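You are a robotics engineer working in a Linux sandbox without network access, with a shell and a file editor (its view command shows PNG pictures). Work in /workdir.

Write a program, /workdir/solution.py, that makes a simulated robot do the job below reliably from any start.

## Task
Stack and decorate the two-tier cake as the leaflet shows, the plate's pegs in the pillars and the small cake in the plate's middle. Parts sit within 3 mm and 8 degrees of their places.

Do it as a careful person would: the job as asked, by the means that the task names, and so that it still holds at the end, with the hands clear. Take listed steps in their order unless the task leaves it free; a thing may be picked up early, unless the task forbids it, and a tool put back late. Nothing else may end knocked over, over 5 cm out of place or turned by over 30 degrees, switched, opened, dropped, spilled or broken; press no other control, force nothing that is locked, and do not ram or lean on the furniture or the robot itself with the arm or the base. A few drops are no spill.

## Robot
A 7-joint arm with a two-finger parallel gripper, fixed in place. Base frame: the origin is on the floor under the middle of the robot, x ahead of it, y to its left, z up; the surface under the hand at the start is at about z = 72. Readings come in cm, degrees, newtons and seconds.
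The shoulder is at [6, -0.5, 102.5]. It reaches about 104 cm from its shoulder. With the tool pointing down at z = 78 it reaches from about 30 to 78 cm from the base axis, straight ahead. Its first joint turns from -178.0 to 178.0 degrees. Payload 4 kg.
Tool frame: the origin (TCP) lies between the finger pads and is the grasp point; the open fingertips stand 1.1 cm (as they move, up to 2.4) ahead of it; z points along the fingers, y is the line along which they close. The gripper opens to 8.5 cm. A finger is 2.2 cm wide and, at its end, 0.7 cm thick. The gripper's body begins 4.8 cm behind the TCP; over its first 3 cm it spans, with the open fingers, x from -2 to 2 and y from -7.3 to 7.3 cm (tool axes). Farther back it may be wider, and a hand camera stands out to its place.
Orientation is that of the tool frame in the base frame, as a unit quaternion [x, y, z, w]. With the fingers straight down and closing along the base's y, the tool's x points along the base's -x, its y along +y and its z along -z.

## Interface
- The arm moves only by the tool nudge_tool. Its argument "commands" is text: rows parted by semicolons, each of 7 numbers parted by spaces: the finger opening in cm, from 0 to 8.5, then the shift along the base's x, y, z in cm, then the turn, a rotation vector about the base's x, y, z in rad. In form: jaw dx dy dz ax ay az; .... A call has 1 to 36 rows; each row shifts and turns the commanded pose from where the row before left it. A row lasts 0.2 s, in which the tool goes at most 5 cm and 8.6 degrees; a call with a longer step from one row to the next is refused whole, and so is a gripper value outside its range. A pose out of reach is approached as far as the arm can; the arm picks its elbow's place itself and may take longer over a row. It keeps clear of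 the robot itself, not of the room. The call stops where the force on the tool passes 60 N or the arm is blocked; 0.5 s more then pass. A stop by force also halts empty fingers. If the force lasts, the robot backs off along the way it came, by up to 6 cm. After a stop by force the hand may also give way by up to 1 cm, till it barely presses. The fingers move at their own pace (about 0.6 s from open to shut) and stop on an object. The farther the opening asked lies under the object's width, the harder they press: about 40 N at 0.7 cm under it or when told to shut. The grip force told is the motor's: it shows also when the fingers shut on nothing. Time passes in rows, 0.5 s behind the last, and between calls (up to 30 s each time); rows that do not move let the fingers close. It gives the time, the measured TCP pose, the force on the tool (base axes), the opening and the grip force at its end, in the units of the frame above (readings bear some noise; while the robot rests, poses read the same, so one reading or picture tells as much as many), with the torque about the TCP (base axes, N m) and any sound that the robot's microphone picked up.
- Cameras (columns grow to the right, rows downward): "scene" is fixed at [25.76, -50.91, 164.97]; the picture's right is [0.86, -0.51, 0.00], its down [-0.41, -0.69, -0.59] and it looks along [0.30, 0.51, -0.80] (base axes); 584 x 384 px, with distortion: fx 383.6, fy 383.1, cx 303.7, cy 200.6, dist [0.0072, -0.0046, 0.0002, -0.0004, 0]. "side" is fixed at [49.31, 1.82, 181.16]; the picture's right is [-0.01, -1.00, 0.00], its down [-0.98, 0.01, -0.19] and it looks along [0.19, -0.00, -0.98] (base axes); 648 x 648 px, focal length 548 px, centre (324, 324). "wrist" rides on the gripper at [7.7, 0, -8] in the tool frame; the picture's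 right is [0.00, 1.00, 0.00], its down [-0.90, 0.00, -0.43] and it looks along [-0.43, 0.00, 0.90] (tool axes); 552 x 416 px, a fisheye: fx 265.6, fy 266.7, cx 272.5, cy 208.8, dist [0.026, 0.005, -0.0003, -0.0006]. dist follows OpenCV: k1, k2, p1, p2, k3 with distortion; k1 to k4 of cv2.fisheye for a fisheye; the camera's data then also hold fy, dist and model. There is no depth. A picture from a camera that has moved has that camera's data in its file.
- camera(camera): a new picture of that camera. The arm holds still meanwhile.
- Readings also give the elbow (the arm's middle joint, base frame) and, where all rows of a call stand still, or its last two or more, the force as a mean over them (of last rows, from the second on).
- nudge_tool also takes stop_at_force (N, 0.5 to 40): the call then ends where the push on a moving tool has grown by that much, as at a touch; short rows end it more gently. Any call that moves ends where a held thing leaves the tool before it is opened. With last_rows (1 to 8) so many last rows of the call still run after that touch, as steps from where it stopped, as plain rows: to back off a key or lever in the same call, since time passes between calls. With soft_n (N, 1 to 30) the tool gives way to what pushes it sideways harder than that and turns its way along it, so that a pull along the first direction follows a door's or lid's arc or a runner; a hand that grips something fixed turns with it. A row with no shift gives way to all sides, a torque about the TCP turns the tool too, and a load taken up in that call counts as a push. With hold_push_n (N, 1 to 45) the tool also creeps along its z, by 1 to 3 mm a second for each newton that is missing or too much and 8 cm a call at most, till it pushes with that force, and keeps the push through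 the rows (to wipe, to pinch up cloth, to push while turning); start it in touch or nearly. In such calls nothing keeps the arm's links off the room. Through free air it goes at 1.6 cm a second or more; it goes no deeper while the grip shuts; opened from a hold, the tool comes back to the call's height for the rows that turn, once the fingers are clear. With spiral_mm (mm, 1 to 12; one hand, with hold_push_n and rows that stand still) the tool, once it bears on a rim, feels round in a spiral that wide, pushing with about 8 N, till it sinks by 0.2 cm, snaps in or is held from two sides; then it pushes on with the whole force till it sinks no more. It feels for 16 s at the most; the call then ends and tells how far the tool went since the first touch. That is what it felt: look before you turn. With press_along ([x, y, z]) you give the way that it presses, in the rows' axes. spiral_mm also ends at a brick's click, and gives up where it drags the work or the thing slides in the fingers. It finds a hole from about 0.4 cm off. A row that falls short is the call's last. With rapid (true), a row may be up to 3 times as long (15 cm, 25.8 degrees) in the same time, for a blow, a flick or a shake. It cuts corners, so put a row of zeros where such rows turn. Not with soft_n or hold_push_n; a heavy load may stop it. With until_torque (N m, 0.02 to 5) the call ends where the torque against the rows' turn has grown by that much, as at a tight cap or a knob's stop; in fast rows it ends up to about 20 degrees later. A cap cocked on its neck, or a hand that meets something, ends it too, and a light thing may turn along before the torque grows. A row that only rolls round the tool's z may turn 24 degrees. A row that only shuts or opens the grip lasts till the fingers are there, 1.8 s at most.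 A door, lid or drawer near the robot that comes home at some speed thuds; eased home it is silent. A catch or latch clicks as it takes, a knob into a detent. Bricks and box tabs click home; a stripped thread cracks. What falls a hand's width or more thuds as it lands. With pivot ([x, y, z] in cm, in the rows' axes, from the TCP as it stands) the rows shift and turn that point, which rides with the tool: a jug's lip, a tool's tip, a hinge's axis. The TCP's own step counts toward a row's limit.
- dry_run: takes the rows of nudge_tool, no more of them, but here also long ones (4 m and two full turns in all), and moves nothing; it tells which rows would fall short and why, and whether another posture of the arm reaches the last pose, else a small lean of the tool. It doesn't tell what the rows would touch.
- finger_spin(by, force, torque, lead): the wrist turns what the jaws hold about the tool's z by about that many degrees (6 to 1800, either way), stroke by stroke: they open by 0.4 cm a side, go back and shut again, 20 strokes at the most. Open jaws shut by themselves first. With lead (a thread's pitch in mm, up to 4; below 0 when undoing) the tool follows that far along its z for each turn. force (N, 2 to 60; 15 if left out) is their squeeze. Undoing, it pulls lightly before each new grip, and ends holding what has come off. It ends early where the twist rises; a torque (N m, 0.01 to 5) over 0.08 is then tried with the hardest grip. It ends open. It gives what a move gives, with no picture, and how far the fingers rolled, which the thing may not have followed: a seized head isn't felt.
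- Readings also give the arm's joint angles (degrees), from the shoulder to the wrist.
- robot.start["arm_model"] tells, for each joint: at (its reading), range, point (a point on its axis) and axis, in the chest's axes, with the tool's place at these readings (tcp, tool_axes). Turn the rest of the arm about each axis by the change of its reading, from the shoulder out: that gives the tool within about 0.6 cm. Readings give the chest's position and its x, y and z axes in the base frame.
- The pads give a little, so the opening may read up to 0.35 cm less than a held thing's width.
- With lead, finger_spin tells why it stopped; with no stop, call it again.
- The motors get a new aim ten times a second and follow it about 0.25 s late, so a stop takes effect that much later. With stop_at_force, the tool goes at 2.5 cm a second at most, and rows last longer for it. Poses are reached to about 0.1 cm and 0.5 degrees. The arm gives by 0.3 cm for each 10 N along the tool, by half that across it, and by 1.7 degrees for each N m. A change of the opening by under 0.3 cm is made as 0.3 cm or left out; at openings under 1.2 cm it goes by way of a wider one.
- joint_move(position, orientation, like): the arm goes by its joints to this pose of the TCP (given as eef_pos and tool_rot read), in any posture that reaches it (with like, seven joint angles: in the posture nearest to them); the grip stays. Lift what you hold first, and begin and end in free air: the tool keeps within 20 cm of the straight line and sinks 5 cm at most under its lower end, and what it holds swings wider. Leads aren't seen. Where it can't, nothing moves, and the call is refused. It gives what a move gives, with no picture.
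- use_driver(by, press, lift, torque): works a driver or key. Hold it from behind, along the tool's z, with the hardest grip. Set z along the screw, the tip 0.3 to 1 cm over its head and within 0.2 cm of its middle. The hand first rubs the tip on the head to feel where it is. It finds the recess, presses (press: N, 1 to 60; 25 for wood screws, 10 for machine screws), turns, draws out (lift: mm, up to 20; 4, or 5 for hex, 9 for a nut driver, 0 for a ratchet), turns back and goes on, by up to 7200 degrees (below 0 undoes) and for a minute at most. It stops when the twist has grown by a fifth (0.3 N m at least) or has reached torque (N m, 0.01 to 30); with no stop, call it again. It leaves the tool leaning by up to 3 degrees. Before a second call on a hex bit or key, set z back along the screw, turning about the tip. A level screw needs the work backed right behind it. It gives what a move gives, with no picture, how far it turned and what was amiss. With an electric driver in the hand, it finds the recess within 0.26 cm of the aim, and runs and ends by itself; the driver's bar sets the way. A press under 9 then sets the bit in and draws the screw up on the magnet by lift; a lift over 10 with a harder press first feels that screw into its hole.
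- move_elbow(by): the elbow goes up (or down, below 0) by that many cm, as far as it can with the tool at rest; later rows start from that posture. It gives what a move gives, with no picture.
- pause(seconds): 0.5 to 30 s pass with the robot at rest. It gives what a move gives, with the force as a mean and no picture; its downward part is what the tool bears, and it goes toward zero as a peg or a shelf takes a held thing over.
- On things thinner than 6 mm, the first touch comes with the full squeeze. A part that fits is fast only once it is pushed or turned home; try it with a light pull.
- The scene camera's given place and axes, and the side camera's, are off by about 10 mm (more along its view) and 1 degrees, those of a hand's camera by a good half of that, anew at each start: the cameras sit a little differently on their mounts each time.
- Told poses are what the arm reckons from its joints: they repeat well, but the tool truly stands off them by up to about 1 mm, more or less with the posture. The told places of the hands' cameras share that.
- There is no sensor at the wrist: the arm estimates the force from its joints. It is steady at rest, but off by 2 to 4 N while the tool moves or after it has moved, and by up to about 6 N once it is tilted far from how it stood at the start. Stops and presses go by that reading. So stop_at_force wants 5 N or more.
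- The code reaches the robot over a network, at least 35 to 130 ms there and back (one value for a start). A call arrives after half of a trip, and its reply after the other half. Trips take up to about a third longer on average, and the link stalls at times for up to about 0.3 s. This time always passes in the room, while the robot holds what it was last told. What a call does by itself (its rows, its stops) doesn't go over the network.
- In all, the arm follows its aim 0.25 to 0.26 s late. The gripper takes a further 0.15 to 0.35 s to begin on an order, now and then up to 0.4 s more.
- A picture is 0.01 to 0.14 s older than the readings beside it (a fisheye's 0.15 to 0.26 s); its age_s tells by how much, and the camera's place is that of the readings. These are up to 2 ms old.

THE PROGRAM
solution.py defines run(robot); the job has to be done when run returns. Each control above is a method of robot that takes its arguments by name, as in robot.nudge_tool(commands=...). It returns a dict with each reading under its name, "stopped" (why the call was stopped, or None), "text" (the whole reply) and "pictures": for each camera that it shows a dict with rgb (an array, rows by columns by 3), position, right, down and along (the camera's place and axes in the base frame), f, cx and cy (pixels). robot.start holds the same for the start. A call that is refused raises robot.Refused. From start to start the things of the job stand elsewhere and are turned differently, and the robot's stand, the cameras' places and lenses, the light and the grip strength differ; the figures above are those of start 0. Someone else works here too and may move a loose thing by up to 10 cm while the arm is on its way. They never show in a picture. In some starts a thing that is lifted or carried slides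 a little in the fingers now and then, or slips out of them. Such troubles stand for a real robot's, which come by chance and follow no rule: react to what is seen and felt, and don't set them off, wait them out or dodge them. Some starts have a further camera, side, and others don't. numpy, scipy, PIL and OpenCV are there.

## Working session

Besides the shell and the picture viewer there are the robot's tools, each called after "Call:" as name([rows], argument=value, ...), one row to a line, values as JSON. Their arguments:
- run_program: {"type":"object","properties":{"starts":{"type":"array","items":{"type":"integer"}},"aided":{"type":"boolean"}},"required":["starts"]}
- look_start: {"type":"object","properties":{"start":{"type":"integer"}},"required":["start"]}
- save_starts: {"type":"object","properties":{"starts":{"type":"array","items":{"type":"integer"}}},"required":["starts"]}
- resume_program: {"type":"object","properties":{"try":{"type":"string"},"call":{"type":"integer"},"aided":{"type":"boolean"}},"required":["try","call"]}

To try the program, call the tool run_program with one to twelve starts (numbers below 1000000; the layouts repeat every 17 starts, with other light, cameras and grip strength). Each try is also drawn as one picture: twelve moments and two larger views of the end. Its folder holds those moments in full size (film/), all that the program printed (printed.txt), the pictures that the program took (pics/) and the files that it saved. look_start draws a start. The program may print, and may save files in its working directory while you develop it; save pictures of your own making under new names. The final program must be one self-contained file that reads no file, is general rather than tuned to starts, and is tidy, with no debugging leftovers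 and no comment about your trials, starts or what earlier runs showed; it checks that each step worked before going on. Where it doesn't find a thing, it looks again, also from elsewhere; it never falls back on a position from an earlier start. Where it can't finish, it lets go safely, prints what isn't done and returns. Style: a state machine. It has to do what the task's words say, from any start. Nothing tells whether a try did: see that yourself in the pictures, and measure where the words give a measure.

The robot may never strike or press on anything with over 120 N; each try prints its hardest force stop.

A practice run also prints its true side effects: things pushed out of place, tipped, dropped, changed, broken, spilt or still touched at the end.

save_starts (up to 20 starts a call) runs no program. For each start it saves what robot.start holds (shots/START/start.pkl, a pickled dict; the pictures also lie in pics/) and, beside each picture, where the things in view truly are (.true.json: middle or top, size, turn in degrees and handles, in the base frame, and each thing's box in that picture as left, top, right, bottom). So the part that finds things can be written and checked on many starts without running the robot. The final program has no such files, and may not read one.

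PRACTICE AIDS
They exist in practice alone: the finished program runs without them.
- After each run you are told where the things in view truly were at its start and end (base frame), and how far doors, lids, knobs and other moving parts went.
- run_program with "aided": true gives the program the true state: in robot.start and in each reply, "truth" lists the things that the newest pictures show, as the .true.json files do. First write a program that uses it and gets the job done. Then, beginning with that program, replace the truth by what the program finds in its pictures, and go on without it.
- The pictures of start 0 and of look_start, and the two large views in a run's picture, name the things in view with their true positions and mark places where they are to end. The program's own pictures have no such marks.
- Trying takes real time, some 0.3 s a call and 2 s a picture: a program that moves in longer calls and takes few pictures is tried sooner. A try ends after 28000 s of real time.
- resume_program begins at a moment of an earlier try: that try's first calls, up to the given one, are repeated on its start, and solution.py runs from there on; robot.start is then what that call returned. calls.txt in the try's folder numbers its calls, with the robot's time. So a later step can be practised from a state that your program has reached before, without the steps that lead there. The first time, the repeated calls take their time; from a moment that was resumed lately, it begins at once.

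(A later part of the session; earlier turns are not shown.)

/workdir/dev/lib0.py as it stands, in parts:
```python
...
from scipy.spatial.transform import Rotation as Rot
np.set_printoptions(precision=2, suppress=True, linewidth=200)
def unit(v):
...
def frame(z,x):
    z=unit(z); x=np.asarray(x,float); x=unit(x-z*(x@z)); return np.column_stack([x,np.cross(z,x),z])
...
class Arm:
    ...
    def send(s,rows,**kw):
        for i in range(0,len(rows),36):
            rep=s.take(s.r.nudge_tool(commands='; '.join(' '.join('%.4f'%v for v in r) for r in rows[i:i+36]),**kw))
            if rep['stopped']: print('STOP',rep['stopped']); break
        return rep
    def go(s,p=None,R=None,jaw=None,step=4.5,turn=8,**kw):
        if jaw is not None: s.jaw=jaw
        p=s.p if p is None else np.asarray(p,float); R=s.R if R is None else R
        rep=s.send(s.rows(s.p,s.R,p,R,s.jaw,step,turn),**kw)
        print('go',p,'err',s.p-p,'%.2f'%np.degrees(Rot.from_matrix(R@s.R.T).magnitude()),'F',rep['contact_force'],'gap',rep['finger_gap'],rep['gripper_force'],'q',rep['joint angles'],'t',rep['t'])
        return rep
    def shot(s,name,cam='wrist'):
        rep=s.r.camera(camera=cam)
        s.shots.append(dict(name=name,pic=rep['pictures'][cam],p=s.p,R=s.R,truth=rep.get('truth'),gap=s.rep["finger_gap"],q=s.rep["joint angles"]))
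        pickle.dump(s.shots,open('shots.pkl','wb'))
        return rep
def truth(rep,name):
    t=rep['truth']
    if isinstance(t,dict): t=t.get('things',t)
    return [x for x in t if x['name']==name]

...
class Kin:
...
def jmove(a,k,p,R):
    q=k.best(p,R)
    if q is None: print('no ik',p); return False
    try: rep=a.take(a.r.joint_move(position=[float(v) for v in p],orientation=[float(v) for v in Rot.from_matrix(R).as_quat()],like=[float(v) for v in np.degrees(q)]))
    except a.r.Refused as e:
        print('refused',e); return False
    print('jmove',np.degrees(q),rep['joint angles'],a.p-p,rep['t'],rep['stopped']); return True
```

Call:
run_program(starts=[14], aided=true)

```text
start 14: the program ran to its end; ended at 68 s after 61 calls; force stops 0; side effects: none; picture: runs/004_start14/film.png
truly, at the start (base frame, cm): large iced cake middle [51.9, -7.7, 76.8], turned -90.0 degrees; cake pillar middle [62.5, 7.8, 74.1], turned 138.0 degrees; cake pillar middle [64.3, 17.9, 77.2], turned -90.0 degrees; cake pillar middle [59.3, 26.7, 74.0], turned -177.0 degrees; cake pillar middle [59.8, 19.0, 74.1], turned -28.0 degrees; sugar rose middle [52.0, -33.4, 75.3], turned 98.0 degrees; separator plate middle [42.9, 18.3, 73.7], turned 124.0 degrees; small iced cake middle [40.4, -37.2, 75.6], turned -153.0 degrees; sugar wreath middle [59.2, -31.4, 73.6], turned -45.0 degrees; heart topper middle [64.0, -22.1, 76.9], turned -90.0 degrees; green prep board middle [53.4, -7.7, 73.6], turned -90.0 degrees; two-tier cake leaflet middle [88.6, -1.9, 100.6], turned -90.0 degrees
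truly, at the end (base frame, cm): large iced cake middle [51.9, -7.7, 76.8], turned -90.0 degrees; cake pillar middle [62.5, 7.8, 74.1], turned 138.0 degrees; cake pillar middle [64.3, 17.9, 77.2], turned -90.0 degrees; cake pillar middle [59.3, 26.7, 74.0], turned -177.0 degrees; cake pillar middle [59.8, 19.0, 74.1], turned -28.0 degrees; sugar rose middle [52.0, -33.4, 75.3], turned 98.0 degrees; separator plate middle [42.9, 18.3, 73.7], turned 124.0 degrees; small iced cake middle [40.4, -37.2, 75.6], turned -153.0 degrees; sugar wreath middle [59.2, -31.4, 73.6], turned -45.0 degrees; heart topper middle [64.0, -22.1, 76.9], turned -90.0 degrees; green prep board middle [53.4, -7.7, 73.6], turned -90.0 degrees; two-tier cake leaflet middle [88.6, -1.9, 100.6], turned -90.0 degrees
truly, parts that move: pasta roller crank turns from 0 (shut) to 360 (open) degrees: -0 at the start, -0 to -0 on the way, -0 at the end
 109.1, -0.5, 51.8, -27.9] t 43.0
go [39.9 18.3 80.7] err [-0.04 -0.13 -0.01] 0.26 F [-1.8, 1.1, 0.8] gap 8.53 0.1 q [29.3, 31.4, 1.6, 116.9, -1.4, 31.8, -26.8] t 44.2
go [45.9 18.3 80.7] err [0.   0.07 0.05] 0.11 F [-1.0, -0.6, 0.7] gap 8.53 0.1 q [25.7, 35.8, 1.5, 106.5, -1.2, 37.7, -23.5] t 46.1
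go [45.9  18.37 92.  ] err [ 0.03 -0.02 -0.05] 0.20 F [-1.5, -1.3, 0.5] gap 8.53 0.0 q [25.8, 25.2, 1.7, 99.0, -0.7, 55.8, -23.9] t 48.2
go [59.5  7.8 92. ] err [-0.03  0.05  0.08] 0.11 F [-2.9, 0.4, -0.5] gap 8.53 0.0 q [10.1, 37.2, 3.1, 77.2, -2.0, 65.8, -6.7] t 50.4
go [59.5  7.8 82.1] err [ 0.02 -0.05 -0.09] 0.11 F [-0.2, -0.1, 1.2] gap 8.53 0.1 q [9.7, 44.5, 2.7, 84.0, -2.4, 51.7, -6.3] t 52.4
go [65.5  7.8 82.1] err [ 0.02 -0.06  0.1 ] 0.11 F [-2.1, -0.8, 0.5] gap 8.53 0.1 q [8.7, 51.3, 2.9, 68.4, -2.6, 60.5, -5.7] t 53.5
go [65.52  7.74 92.  ] err [-0.06  0.05  0.01] 0.11 F [-2.1, 0.5, -0.8] gap 8.53 0.1 q [8.8, 45.2, 3.1, 61.7, -2.2, 73.1, -6.0] t 54.8
go [61.3 17.9 92. ] err [ 0.01  0.02 -0.01] 0.54 F [-1.8, 0.0, 0.1] gap 8.53 0.1 q [19.1, 42.3, 2.7, 67.4, -2.0, 70.0, -16.0] t 56.2
go [61.3 17.9 85.2] err [0.01 0.   0.04] 0.11 F [-0.8, -2.2, -0.3] gap 8.53 0.1 q [19.0, 46.4, 2.4, 72.7, -2.2, 60.6, -15.8] t 57.2
go [67.3 17.9 85.2] err [-0.02 -0.03 -0.09] 0.11 F [-1.4, -1.1, 0.2] gap 8.53 0.0 q [17.1, 54.4, 2.6, 55.8, -2.5, 69.7, -14.3] t 58.4
go [67.28 17.87 92.  ] err [-0.01 -0.06  0.04] 0.28 F [0.1, -1.5, 0.2] gap 8.53 0.1 q [17.1, 51.3, 2.9, 49.4, -2.4, 79.3, -15.0] t 59.5
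go [56.3 26.7 92. ] err [ 0.06 -0.05 -0.05] 0.28 F [-0.5, -1.1, 1.5] gap 8.53 0.2 q [30.0, 41.1, 4.2, 69.9, -2.9, 69.3, -25.9] t 60.9
go [56.3 26.7 82. ] err [-0.01  0.1  -0.02] 0.38 F [-0.8, -1.1, 1.9] gap 8.53 0.1 q [29.8, 47.8, 3.6, 76.6, -3.4, 56.0, -25.5] t 62.1
go [62.3 26.7 82. ] err [ 0.   -0.03  0.03] 0.00 F [-1.2, -1.1, 0.4] gap 8.53 0.1 q [26.7, 54.6, 3.7, 61.6, -3.5, 64.3, -23.1] t 63.3
go [62.3  26.67 92.  ] err [0.01 0.07 0.01] 0.50 F [-0.6, -0.3, -1.2] gap 8.53 0.1 q [27.2, 48.7, 4.2, 54.7, -2.8, 76.5, -23.9] t 64.6
go [56.8 19.  92. ] err [-0.09 -0.04  0.05] 0.41 F [-1.2, -0.9, -1.0] gap 8.53 0.0 q [22.2, 37.1, 3.5, 77.4, -2.5, 65.3, -18.4] t 65.8
go [56.8 19.  82.1] err [ 0.03  0.02 -0.06] 0.41 F [-2.4, -1.1, 0.6] gap 8.53 0.0 q [22.1, 44.6, 3.1, 83.6, -2.9, 51.9, -18.1] t 67.1
go [62.8 19.  82.1] err [ 0.09 -0.02 -0.02] 0.11 F [-3.5, -0.9, 0.3] gap 8.53 0.0 q [19.8, 51.2, 3.2, 68.8, -3.1, 60.1, -16.3] t 68.2
taken ['stopped', 'text', 'taken', 'truth', 'pictures']
```

```bash
cd /workdir && ls runs/004_start14 runs/004_start14/* | head -30; cat > dev/mont.py <<'EOF'
import cv2,numpy as np,pickle,sys
def mont(ims,cols,out,labels=None):
    h=max(i.shape[0] for i in ims); w=max(i.shape[1] for i in ims)
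    rows=(len(ims)+cols-1)//cols; M=np.zeros((rows*h,cols*w,3),np.uint8)
    for n,i in enumerate(ims):
        y,x=n//cols*h,n%cols*w; M[y:y+i.shape[0],x:x+i.shape[1]]=i if i.ndim==3 else i[...,None]
        if labels: cv2.putText(M,str(labels[n]),(x+4,y+14),0,0.5,(255,255,0),1)
    cv2.imwrite(out,M[...,::-1])
if __name__=='__main__':
    S=pickle.load(open(sys.argv[1],'rb')); idx=eval(sys.argv[2]); cols=int(sys.argv[3]); sc=float(sys.argv[4]) if len(sys.argv)>4 else 1
    mont([cv2.resize(S[i]['pic']['rgb'],None,fx=sc,fy=sc,interpolation=cv2.INTER_CUBIC if sc>1 else cv2.INTER_AREA) for i in idx],cols,'v/m.png',[f"{i} {S[i]['name']}" for i in idx])
EOF
python3 dev/mont.py runs/004_start14/shots.pkl "range(12)" 3
```

```text
runs/004_start14/calls.txt
runs/004_start14/film.png
runs/004_start14/printed.txt
runs/004_start14/shots.pkl
runs/004_start14/solution.py

runs/004_start14:
calls.txt
film
film.png
pics
printed.txt
shots.pkl
solution.py

runs/004_start14/film:
00_0s.png
01_8s.png
02_14s.png
03_20s.png
04_25s.png
05_31s.png
06_43s.png
07_48s.png
08_53s.png
09_60s.png
10_65s.png
11_68s.png

runs/004_start14/pics:
```

View /workdir/v/m.png

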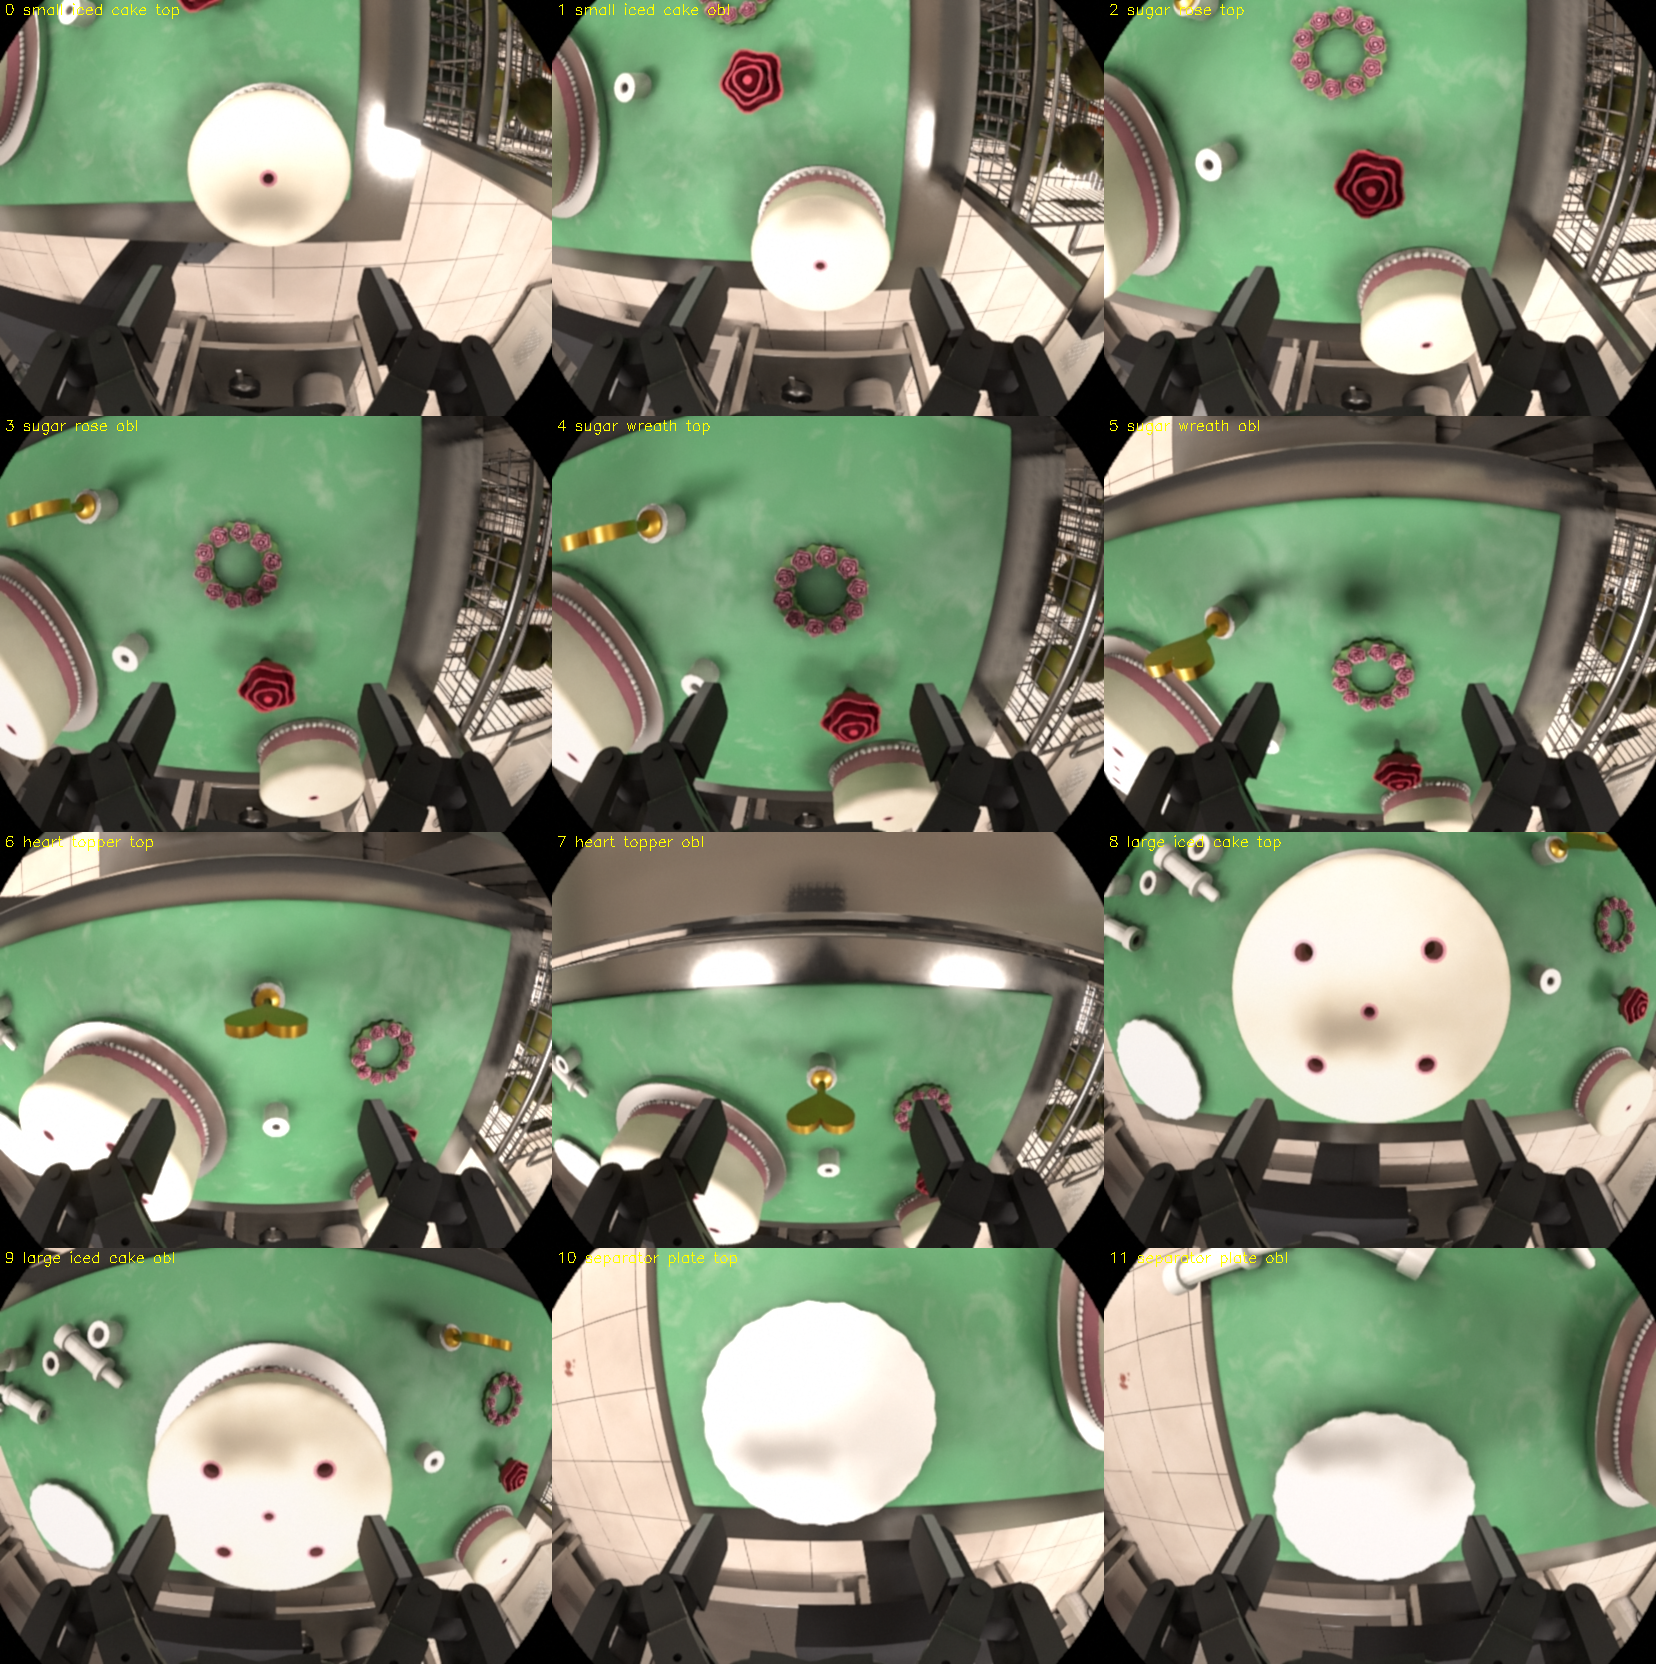

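```bash
cd /workdir && python3 - <<'EOF'
s=open('dev/lib0.py').read()
s=s.replace("np.set_printoptions","_log=open('log.txt','w')\ndef log(*a): print(*a,file=_log,flush=True)\nnp.set_printoptions").replace("print('go'","log('go'").replace("print('jmove'","log('jmove'")
s+='''
def dirv(az,el):
    az,el=np.radians([az,el]); return np.array([np.cos(az)*np.cos(el),np.sin(az)*np.cos(el),-np.sin(el)])
'''
open('dev/lib0.py','w').write(s)
EOF
cat > dev/e1.py <<'EOF'
def run(robot):
    a=Arm(robot); k=Kin(robot.start)
    T={n:[np.array(x['centre']) for x in truth(robot.start,n)] for n in ['small iced cake','sugar rose','sugar wreath','heart topper','large iced cake','separator plate','cake pillar']}
    def view(name,c,az,el,dist,z):
        # camera on the low side of the tool
        zt=dirv(az,el); R=frame(zt,[0,0,-1])
        cam=np.array([c[0],c[1],z])-dirv(az,0)*dist
        p=cam-R@np.array([7.7,0,-8])
        if not jmove(a,k,[p[0],p[1],102],R): return
        a.go(p,R,step=3,stop_at_force=15) if False else a.go(p,R,step=3)
        a.shot(name); a.go([p[0],p[1],102],R)
    view('plate',T['separator plate'][0],-90,50,21,74.5)
    view('plate',T['separator plate'][0],-70,50,22,76.5)
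    view('pillars',T['cake pillar'][1],-90,55,17,78)
    view('small',T['small iced cake'][0],20,55,14,76)
    view('small',T['small iced cake'][0],-90,55,14,79)
    view('rose',T['sugar rose'][0],-70,55,10,79)
EOF
cat dev/lib0.py dev/e1.py > solution.py
```

```text
(no output)
```

Call:
run_program(starts=[14], aided=true)

```text
start 14: the program ran to its end; ended at 51 s after 20 calls; force stops 1, the hardest at 60 N; side effects: none; picture: runs/005_start14/film.png
truly, at the start (base frame, cm): large iced cake middle [51.9, -7.7, 76.8], turned -90.0 degrees; cake pillar middle [62.5, 7.8, 74.1], turned 138.0 degrees; cake pillar middle [64.3, 17.9, 77.2], turned -90.0 degrees; cake pillar middle [59.3, 26.7, 74.0], turned -177.0 degrees; cake pillar middle [59.8, 19.0, 74.1], turned -28.0 degrees; sugar rose middle [52.0, -33.4, 75.3], turned 98.0 degrees; separator plate middle [42.9, 18.3, 73.7], turned 124.0 degrees; small iced cake middle [40.4, -37.2, 75.6], turned -153.0 degrees; sugar wreath middle [59.2, -31.4, 73.6], turned -45.0 degrees; heart topper middle [64.0, -22.1, 76.9], turned -90.0 degrees; green prep board middle [53.4, -7.7, 73.6], turned -90.0 degrees; two-tier cake leaflet middle [88.6, -1.9, 100.6], turned -90.0 degrees
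truly, at the end (base frame, cm): large iced cake middle [51.9, -7.7, 76.8], turned -90.0 degrees; cake pillar middle [62.5, 7.8, 74.1], turned 138.0 degrees; cake pillar middle [64.3, 17.9, 77.2], turned -90.0 degrees; cake pillar middle [59.1, 26.7, 74.0], turned -176.0 degrees; cake pillar middle [60.0, 18.9, 74.1], turned -28.0 degrees; sugar rose middle [52.0, -33.4, 75.3], turned 98.0 degrees; separator plate middle [42.9, 18.3, 73.7], turned 124.0 degrees; small iced cake middle [41.2, -37.2, 75.6], turned -151.0 degrees; sugar wreath middle [59.2, -31.4, 73.6], turned -45.0 degrees; heart topper middle [64.0, -22.1, 76.9], turned -90.0 degrees; pasta roller crank middle [85.3, -34.5, 92.8], turned to -0.0 degrees (shut 0.0, open 360.0); sugared doughnut middle [52.8, -66.9, 88.8]; sugared doughnut middle [62.0, -67.1, 88.8]; green prep board middle [53.4, -7.7, 73.6], turned -90.0 degrees; doughnut tray middle [57.5, -73.0, 87.8], turned -90.0 degrees
truly, parts that move: cooking apple basket slides from 0 (shut) to 250 (open) mm: 0 at the start, 0 to 0 on the way, 0 at the end; pasta roller crank turns from 0 (shut) to 360 (open) degrees: -0 at the start, -0 to -0 on the way, -0 at the end
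no ik [np.float64(64.3), np.float64(24.003917768166392), 102]
STOP stopped in row 9: the force on the tool passed its limit at 60 N (the readings are from after the stop); the commanded pose is now the measured one
```

```bash
cd /workdir && cat runs/005_start14/log.txt | cut -c1-220; python3 dev/mont.py runs/005_start14/shots.pkl "range(5)" 3 1.2
```

```text
jmove [ 52.32  45.24  -0.24  56.48  24.78 110.12  39.35] [52.0, 45.3, -1.0, 56.4, 25.1, 110.3, 38.9] [0.02 0.01 0.05] 6.1 None
go [42.9  28.26 73.32] err [0.07 0.37 0.77] 0.36 F [-3.1, 2.9, 15.8] gap 8.57 1.6 q [52.0, 65.9, -1.5, 68.3, 24.8, 80.6, 25.4] t 8.7
go [ 42.9   28.26 102.  ] err [-0.11 -0.36 -0.73] 0.41 F [-1.6, -0.9, -1.3] gap 8.53 0.0 q [51.1, 45.2, -2.4, 58.0, 25.5, 109.3, 38.2] t 10.9
jmove [60.53 35.84 -0.39 74.37 29.56 97.51 45.62] [60.1, 36.0, -1.1, 74.2, 29.9, 97.8, 45.5] [0.02 0.02 0.01] 12.5 None
go [39.15 28.6  75.32] err [ 0.02  0.03 -0.02] 0.25 F [-3.5, -0.6, 0.8] gap 8.53 0.1 q [60.2, 58.6, -0.9, 85.5, 32.3, 68.5, 28.1] t 14.9
go [ 39.15  28.6  102.  ] err [ 0.05  0.03 -0.12] 0.17 F [-3.7, -0.5, 0.9] gap 8.53 0.0 q [59.7, 35.9, -1.8, 74.5, 30.1, 97.5, 45.0] t 17.6
jmove [-72.46  25.59  -1.09  89.02 -36.89  70.73 -74.34] [-72.9, 25.6, -1.9, 89.2, -36.6, 70.3, -74.4] [-0.    0.05 -0.06] 24.8 None
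go [ 37.48 -38.26  73.86] err [-0.13 -0.55  0.46] 0.84 F [-5.0, -5.1, 12.1] gap 8.64 4.4 q [-78.0, 53.2, -8.9, 102.0, -50.7, 37.5, -43.4] t 27.5
go [ 37.48 -38.26 102.  ] err [ 0.16  0.51 -0.48] 0.83 F [-2.8, -2.1, 1.2] gap 8.53 0.1 q [-72.3, 25.8, -1.8, 89.6, -36.3, 70.3, -74.9] t 29.8
jmove [-25.09  14.96   0.67 105.09  41.29  51.21  91.57] [-26.3, 14.9, -0.9, 105.1, 41.7, 51.4, 91.3] [0.01 0.03 0.06] 39.7 None
go [ 40.4  -34.1   76.86] err [ 0.62 -0.03  1.66] 1.88 F [-1.3, 2.0, 2.4] gap 8.57 1.1 q [-8.1, 44.1, 24.3, 120.8, 86.5, 14.9, 29.2] t 42.4
go [ 40.4 -34.1 102. ] err [-0.01 -0.   -0.02] 0.29 F [-1.0, 0.8, -2.2] gap 8.53 0.0 q [-30.8, 15.4, -6.7, 104.7, 43.6, 53.0, 89.4] t 44.7
jmove [-23.38  22.04   0.53  94.6   36.49  43.68 111.3 ] [-23.6, 22.2, 0.1, 94.5, 36.6, 44.0, 111.3] [-0.02  0.03 -0.07] 46.7 None
go [ 52.31 -34.24  76.86] err [0.05 0.01 0.07] 0.40 F [-1.8, 0.9, -0.9] gap 8.53 0.0 q [-1.3, 51.6, 33.8, 109.4, 60.8, 1.0, 67.5] t 49.1
go [ 52.31 -34.24 102.  ] err [-0.09  0.05 -0.02] 0.18 F [-1.1, -1.1, -0.5] gap 8.53 0.1 q [-24.4, 22.1, -0.8, 94.5, 36.9, 44.1, 111.2] t 51.0
```

View /workdir/v/m.png

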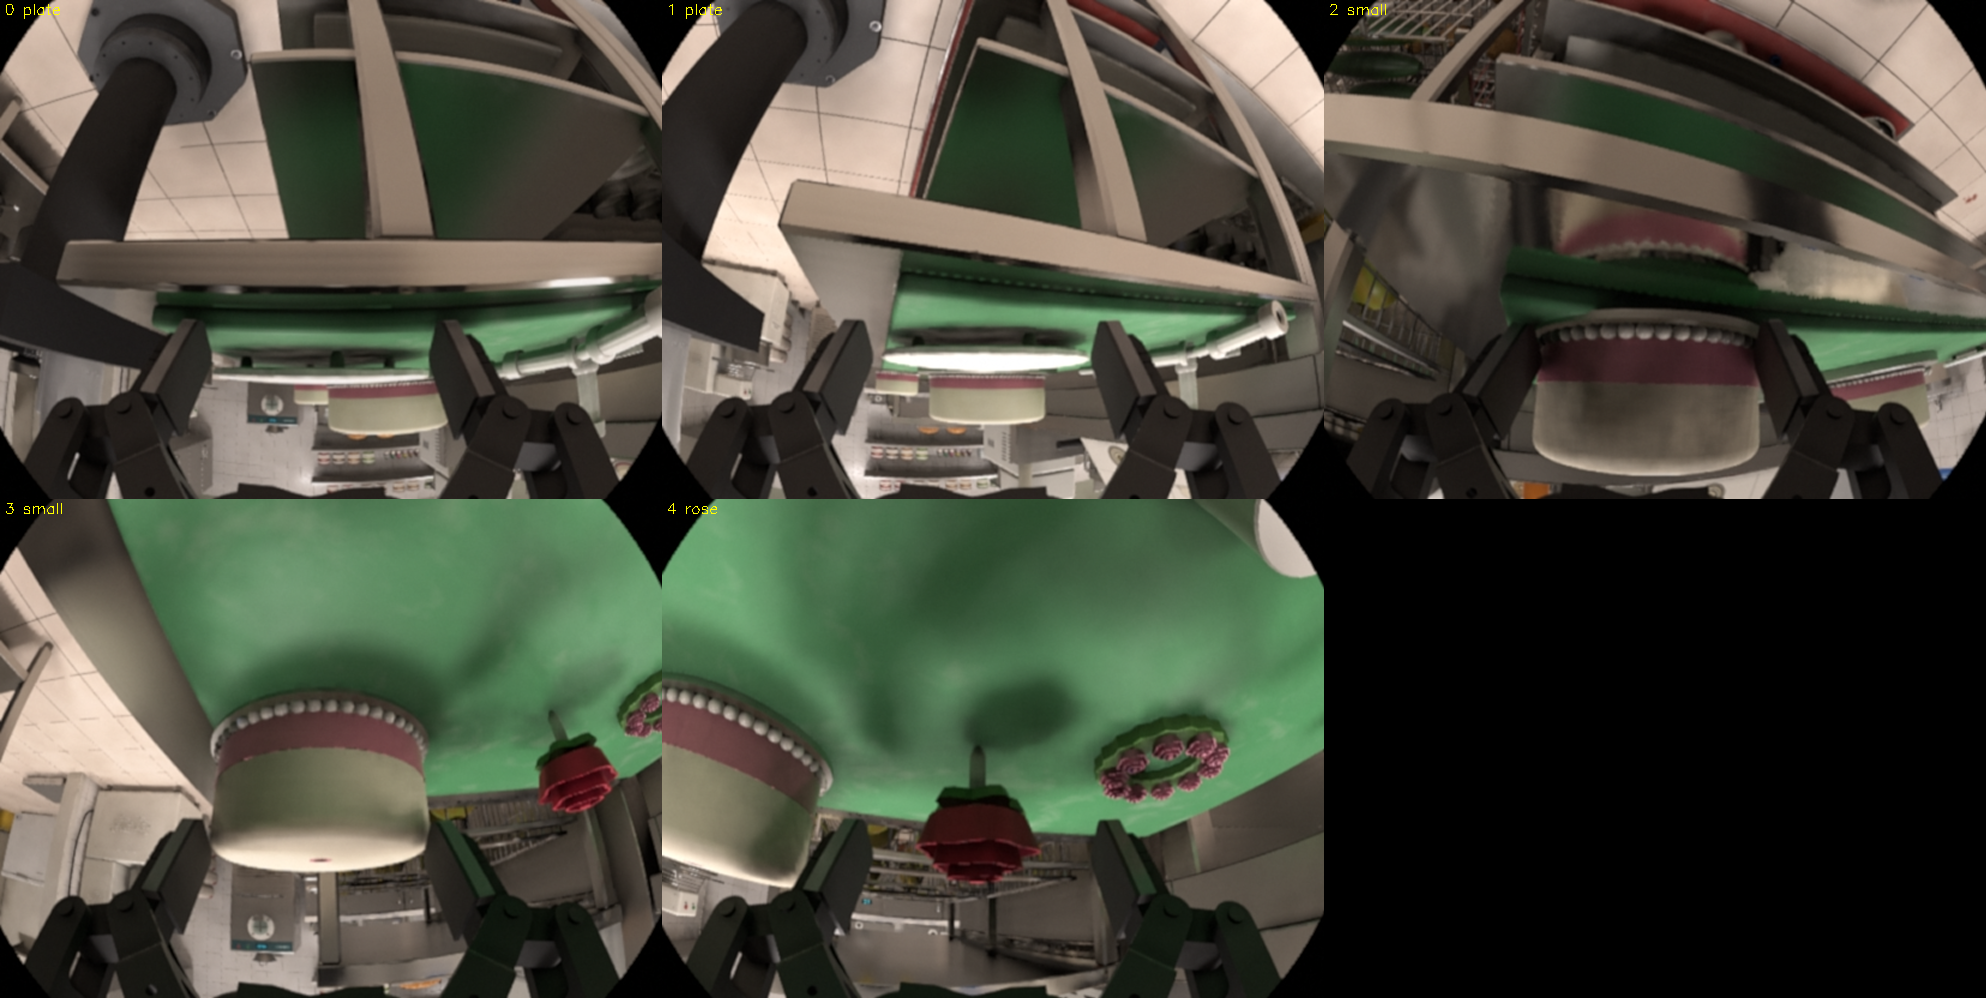

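View /workdir/runs/005_start14/film.png

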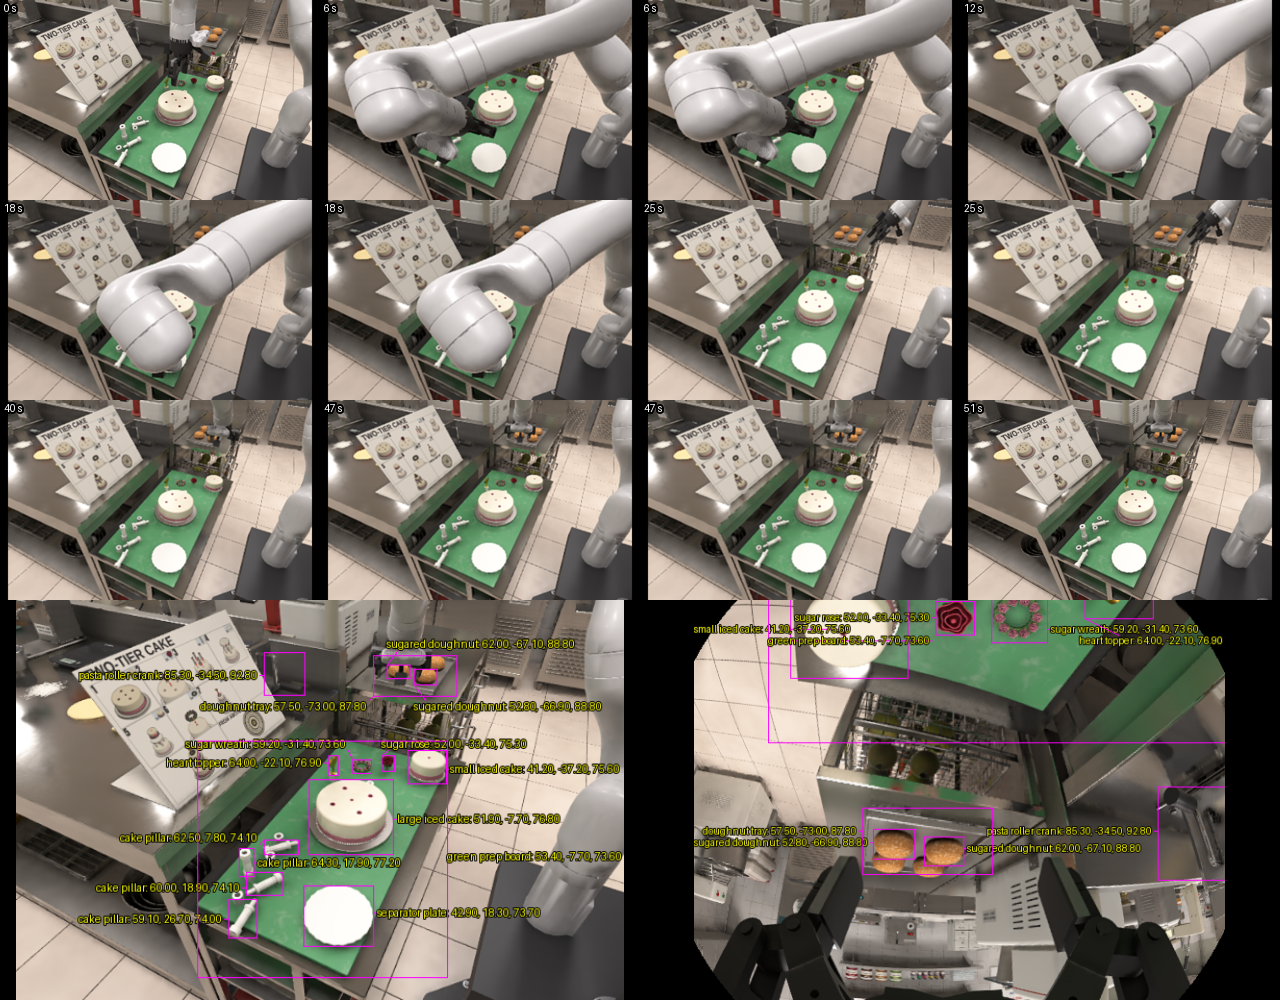

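```bash
cd /workdir && cat >> dev/lib0.py <<'EOF'
def tr(a,name,cam='scene'):
    rep=a.r.camera(camera=cam)
    return [(x['centre'],x['yaw'],x['tilt']) for x in truth(rep,name)]
def grip(a,jaw,n=3):
    a.jaw=jaw; rep=a.send([[jaw,0,0,0,0,0,0]]*n); return rep['finger_gap'],rep['gripper_force'],rep['contact_force']
EOF
cat > dev/e1.py <<'EOF'
def run(robot):
    a=Arm(robot); k=Kin(robot.start); N='small iced cake'
    c=np.array(truth(robot.start,N)[0]['centre'])
    D=frame([0,0,-1],[1,0,0])
    jmove(a,k,[c[0]-6,c[1],95],D)
    a.go([c[0]-6,c[1],76.4],D); a.shot('pre')
    print(robot.pause(seconds=1)['contact_force'])
    r=a.go([c[0]-2.7,c[1],76.4],D,step=0.3); print(r['contact_force'],r['finger_gap'],tr(a,N,'wrist'),a.p); a.shot('touch')
    for j in (8.2,7.9,7.6):
        print(j,grip(a,j),tr(a,N,'wrist'))
    a.shot('grip')
    r=a.go(a.p+[0,0,5],D,step=0.7); print(r['contact_force'],r['finger_gap'],tr(a,N,'wrist'),a.p); a.shot('lift')
    r=robot.pause(seconds=10); print(r['contact_force'],r['finger_gap'],tr(a,N,'wrist'))
    r=a.go(a.p+[0,0,-4.9],D,step=0.7); print(r['contact_force'],r['finger_gap'],tr(a,N,'wrist'),a.p)
    print(grip(a,8.5),tr(a,N,'wrist'))
    a.go(a.p+[-3,0,0],D,step=1); print(tr(a,N,'wrist')); a.go(a.p+[0,0,10],D)
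EOF
cat dev/lib0.py dev/e1.py > solution.py
```

```text
(no output)
```

Call:
run_program(starts=[2], aided=true)

```text
start 2: the program ran to its end; ended at 40 s after 26 calls; force stops 0; side effects: none; picture: runs/006_start2/film.png
truly, at the start (base frame, cm): large iced cake middle [45.3, 1.2, 76.8], turned -89.0 degrees; cake pillar middle [52.5, 29.5, 74.1], turned -90.0 degrees; cake pillar middle [51.0, 18.2, 74.1], turned -61.0 degrees; cake pillar middle [55.2, 14.4, 74.1], turned -158.0 degrees; cake pillar middle [48.8, 14.3, 74.1], turned 121.0 degrees; sugar rose middle [31.4, 8.6, 75.3], turned 9.0 degrees; separator plate middle [35.2, 26.9, 73.7], turned 101.0 degrees; small iced cake middle [45.7, -26.5, 75.6], turned -171.0 degrees; sugar wreath middle [57.7, -26.4, 73.6], turned 110.0 degrees; heart topper middle [51.4, -12.9, 73.7], turned 56.0 degrees; green prep board middle [46.8, 1.2, 73.6], turned -89.0 degrees; pasta roller crank middle [80.3, -24.5, 92.8], turned to -0.0 degrees (shut 0.0, open 360.0); two-tier cake leaflet middle [84.5, 10.3, 100.7], turned -96.0 degrees
truly, at the end (base frame, cm): large iced cake middle [45.3, 1.2, 76.8], turned -89.0 degrees; cake pillar middle [52.5, 29.5, 74.1], turned -90.0 degrees; cake pillar middle [51.0, 18.2, 74.1], turned -61.0 degrees; cake pillar middle [55.2, 14.4, 74.1], turned -158.0 degrees; cake pillar middle [48.8, 14.3, 74.1], turned 121.0 degrees; sugar rose middle [31.4, 8.6, 75.3], turned 9.0 degrees; separator plate middle [35.2, 26.9, 73.7], turned 101.0 degrees; small iced cake middle [47.1, -26.6, 75.6], turned -173.0 degrees; sugar wreath middle [57.7, -26.4, 73.6], turned 110.0 degrees; heart topper middle [51.4, -12.9, 73.7], turned 56.0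 degrees; sugared doughnut middle [47.8, -56.9, 88.8]; green prep board middle [46.8, 1.2, 73.6], turned -89.0 degrees; cooking apple middle [42.1, -52.4, 66.6], turned -8.0 degrees; cooking apple middle [53.5, -51.7, 66.6], turned 2.0 degrees; sugared doughnut middle [57.0, -57.1, 88.8]; doughnut tray middle [52.5, -63.0, 87.8], turned -90.0 degrees
truly, parts that move: pasta roller crank turns from 0 (shut) to 360 (open) degrees: -0 at the start, -0 to -0 on the way, -0 at the end; cooking apple basket slides from 0 (shut) to 250 (open) mm: 0 at the start, 0 to 0 on the way, 0 at the end
[1.9, -0.1, -0.2]
[0.7, 0.3, 0.0] 8.51 [([46.4, -26.5, 75.6], -172.0, 0)] [ 43.08 -26.47  76.43]
STOP stopped in row 3: the held thing left the tool; the commanded pose is now the measured one
8.2 (8.21, 0.0, [1.4, -0.1, -0.4]) [([46.7, -26.5, 75.6], -174.0, 0)]
7.9 (7.91, 0.8, [1.0, 0.6, 0.2]) [([46.8, -26.5, 75.6], -174.0, 0)]
STOP stopped in row 2: the held thing left the tool; the commanded pose is now the measured one
7.6 (7.52, 3.6, [1.1, 0.4, 1.4]) [([47.0, -26.6, 75.6], -173.0, 0)]
[2.1, 1.0, 0.1] 7.73 [([47.1, -26.6, 75.6], -173.0, 0)] [ 43.08 -26.55  81.55]
[2.0, 1.1, 0.1] 7.73 [([47.1, -26.6, 75.6], -173.0, 0)]
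[1.9, -0.2, 0.4] 7.73 [([47.1, -26.6, 75.6], -173.0, 0)] [ 43.1  -26.54  76.64]
(8.51, 0.2, [1.1, 0.2, 0.4]) [([47.1, -26.6, 75.6], -173.0, 0)]
[([47.1, -26.6, 75.6], -173.0, 0)]
```

```bash
cd /workdir && cat > dev/e1.py <<'EOF'
def run(robot):
    a=Arm(robot); k=Kin(robot.start); N='small iced cake'
    c=np.array(truth(robot.start,N)[0]['centre'])
    for mode,el,az,zz,j in (('A',90,0,76.4,0),('B',90,-90,74.6,7.6),('C',45,-60,76.0,7.6),('D',30,-40,76.6,0)):
        c=np.array(tr(a,N,'wrist')[0][0]); h=dirv(az,0)
        D=frame(dirv(az,el),h+[0,0,1.0])
        off=2.9 if el==90 else 3.2
        p=np.array([c[0],c[1],zz])
        a.jaw=8.5
        jmove(a,k,[*(p-5.5*h)[:2],97],D)
        a.go(p-5.5*h,D)
        r=a.go(p-off*h,D,step=0.3); print(mode,r['contact_force'],r['finger_gap'],tr(a,N,'wrist'),a.p); a.shot('touch')
        print(' ',j,grip(a,j,1),tr(a,N,'wrist'))
        r=a.go(a.p+[0,0,3],D,step=0.7); print('  lift',r['contact_force'],r['finger_gap'],r['gripper_force'],tr(a,N,'wrist'),a.p); a.shot('lift')
        r=a.go(a.p+[0,0,-2.9],D,step=0.7)
        grip(a,8.5)
        a.go(a.p-2*h,D,step=1); a.go([*a.p[:2],97],D)
EOF
cat dev/lib0.py dev/e1.py > solution.py
```

```text
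(no output)
```

Call:
run_program(starts=[10], aided=true)

```text
start 10: the program ran to its end; ended at 82 s after 59 calls; force stops 0; side effects: cake upper broken; picture: runs/007_start10/film.png
truly, at the start (base frame, cm): large iced cake middle [61.5, -0.2, 76.8], turned 172.0 degrees; cake pillar middle [62.2, 31.4, 77.2], turned -89.0 degrees; cake pillar middle [54.9, 18.7, 74.1], turned 32.0 degrees; cake pillar middle [66.5, 19.1, 74.1], turned -22.0 degrees; cake pillar middle [58.8, 26.2, 74.1], turned -111.0 degrees; sugar rose middle [48.1, -16.5, 75.3], turned -34.0 degrees; separator plate middle [42.8, 24.5, 73.7], turned -48.0 degrees; small iced cake middle [45.6, -30.3, 75.6], turned -98.0 degrees; sugar wreath middle [40.1, -18.9, 73.6], turned 88.0 degrees; heart topper middle [61.9, -24.9, 73.7], turned -23.0 degrees; green prep board middle [53.5, -0.4, 73.6], turned -89.0 degrees
truly, at the end (base frame, cm): large iced cake middle [61.5, -0.2, 76.8], turned 172.0 degrees; cake pillar middle [62.2, 31.4, 77.2], turned -89.0 degrees; cake pillar middle [54.9, 18.7, 74.1], turned 32.0 degrees; cake pillar middle [66.6, 19.1, 74.1], turned -22.0 degrees; cake pillar middle [58.8, 26.2, 74.1], turned -111.0 degrees; sugar rose middle [48.1, -16.5, 75.3], turned -34.0 degrees; separator plate middle [42.8, 24.5, 73.7], turned -48.0 degrees; small iced cake middle [50.2, -33.8, 75.6], turned -105.0 degrees; sugar wreath middle [40.1, -18.9, 73.6], turned 88.0 degrees; heart topper middle [61.9, -24.9, 73.7], turned -23.0 degrees; cooking apple middle [47.1, -52.4, 66.6], turned -8.0 degrees; cooking apple middle [58.5, -51.7, 66.6], turned 2.0 degrees; sugared doughnut middle [52.8, -56.9, 88.8]; green prep board middle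 [53.5, -0.4, 73.6], turned -89.0 degrees; sugared doughnut middle [62.0, -57.1, 88.8]; cooking apple middle [47.9, -61.7, 66.6], turned -29.0 degrees
truly, parts that move: cooking apple basket slides from 0 (shut) to 250 (open) mm: 0 at the start, 0 to 0 on the way, 0 at the end; pasta roller crank turns from 0 (shut) to 360 (open) degrees: -0 at the start, -0 to -0 on the way, -0 at the end
A [-1.7, -1.0, 1.2] 8.53 [([45.9, -30.3, 75.6], -97.0, 0)] [ 42.63 -30.34  76.41]
STOP stopped in row 1: the held thing left the tool; the commanded pose is now the measured one
  0 (3.84, 0.1, [-2.1, -0.1, 0.6]) [([48.3, -30.3, 75.6], -96.0, 0)]
  lift [-0.1, 0.2, -1.6] 0.0 34.9 [([48.8, -30.3, 75.6], -96.0, 0)] [ 42.66 -30.34  79.5 ]
B [-0.7, 0.8, 3.1] 8.53 [([48.8, -30.8, 75.6], -96.0, 0)] [ 48.81 -27.29  74.72]
STOP stopped in row 1: the held thing left the tool; the commanded pose is now the measured one
  7.6 (7.64, 0.1, [-0.4, 0.3, 2.6]) [([48.9, -31.4, 75.6], -97.0, 0)]
  lift [1.7, 0.8, -1.9] 7.6 0.0 [([48.9, -31.4, 75.6], -97.0, 0)] [ 48.85 -27.33  77.84]
C [-1.1, 1.8, -1.8] 8.53 [([49.6, -32.5, 75.6], -102.0, 0)] [ 47.06 -28.99  76.  ]
  7.6 (7.64, 0.1, [-0.3, 0.8, -0.5]) [([49.4, -32.9, 75.6], -101.0, 0)]
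  lift [-0.7, 0.7, -1.5] 7.64 0.1 [([49.4, -32.9, 75.6], -101.0, 0)] [ 47.06 -28.96  79.04]
no ik [np.float64(45.18675556284562), np.float64(-29.364668146724032), 97]
D [-1.1, 2.0, -1.6] 8.53 [([49.6, -33.1, 75.6], -101.0, 0)] [ 46.92 -30.87  76.65]
  0 (5.17, 34.5, [-1.8, 1.6, 5.0]) [([50.3, -33.6, 75.6], -100.0, 0)]
  lift [-0.6, 1.8, -2.2] 4.0 34.7 [([50.2, -33.7, 78.2], -104.0, 0)] [ 46.94 -30.8   79.65]
```

```bash
cd /workdir && python3 dev/mont.py runs/007_start10/shots.pkl "[0,1,4,6,7]" 3 0.8; cat runs/007_start10/calls.txt | tail -12 | cut -c1-200
```

```text
48 68.8 s nudge_tool
49 68.9 s camera
50 69.0 s camera
51 71.8 s nudge_tool
52 71.9 s camera
53 73.9 s nudge_tool
54 74.0 s camera
55 74.2 s camera
56 76.6 s nudge_tool
57 79.0 s nudge_tool
58 80.2 s nudge_tool
59 81.8 s nudge_tool
```

View /workdir/v/m.png

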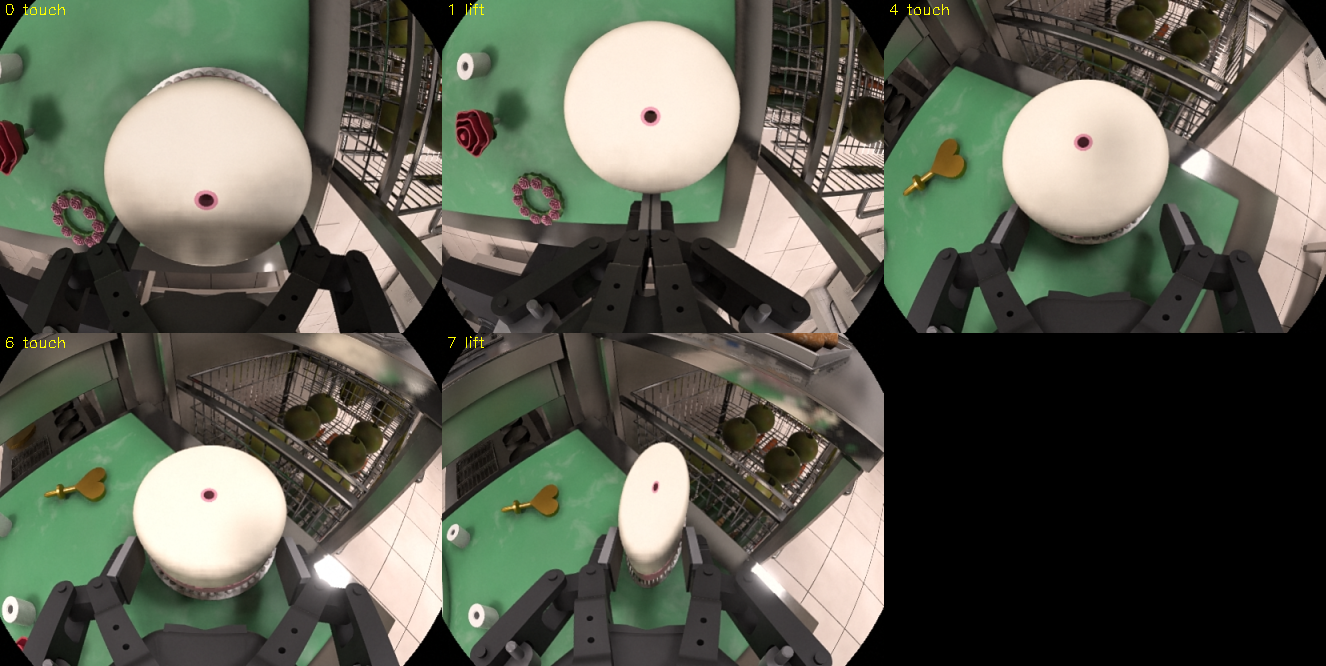

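```bash
cd /workdir && cat > dev/e1.py <<'EOF'
def run(robot):
    a=Arm(robot); k=Kin(robot.start); N='small iced cake'
    c=np.array(truth(robot.start,N)[0]['centre'])
    first=True
    for el,az,zz in ((30,-10,76.6),(45,-10,76.6),(20,-10,76.8),(60,-10,76.6)):
        c=np.array(tr(a,N,'wrist' if not first else 'side')[0][0]); h=dirv(az,0)
        D=frame(dirv(az,el),h+[0,0,1.0])
        e=np.radians(el); off=2.25+1.1*np.cos(e)+1.1*np.sin(e)
        p=np.array([c[0],c[1],zz])
        a.jaw=8.5
        if first: jmove(a,k,[*(p-5.5*h)[:2],100],frame(dirv(az,45),h+[0,0,1.0])); first=False
        a.go(p-5.5*h+[0,0,8],D)
        a.go(p-5.5*h,D); a.go(p-5.5*h,D)
        r=a.go(p-(off-0.1)*h,D,step=0.3); print(el,r['finger_gap'],tr(a,N,'wrist'),a.p,p-(off-0.1)*h); a.shot('touch')
        for j in (8.1,7.7,7.3,6.9):
            g=grip(a,j,1); g=grip(a,j,2); print('  ',j,g[:2],tr(a,N,'wrist'))
            if g[1]>3.5: break
        a.shot('grip')
        r=a.go(a.p+[0,0,3],D,step=0.7); print('  lift',r['contact_force'],r['finger_gap'],r['gripper_force'],tr(a,N,'wrist'),a.p); a.shot('lift')
        r=a.go(a.p+[0,0,-2.9],D,step=0.7)
        grip(a,8.5)
        a.go(a.p-2*h,D,step=1); a.go(a.p+[0,0,8],D)
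EOF
cat dev/lib0.py dev/e1.py > solution.py
```

```text
(no output)
```

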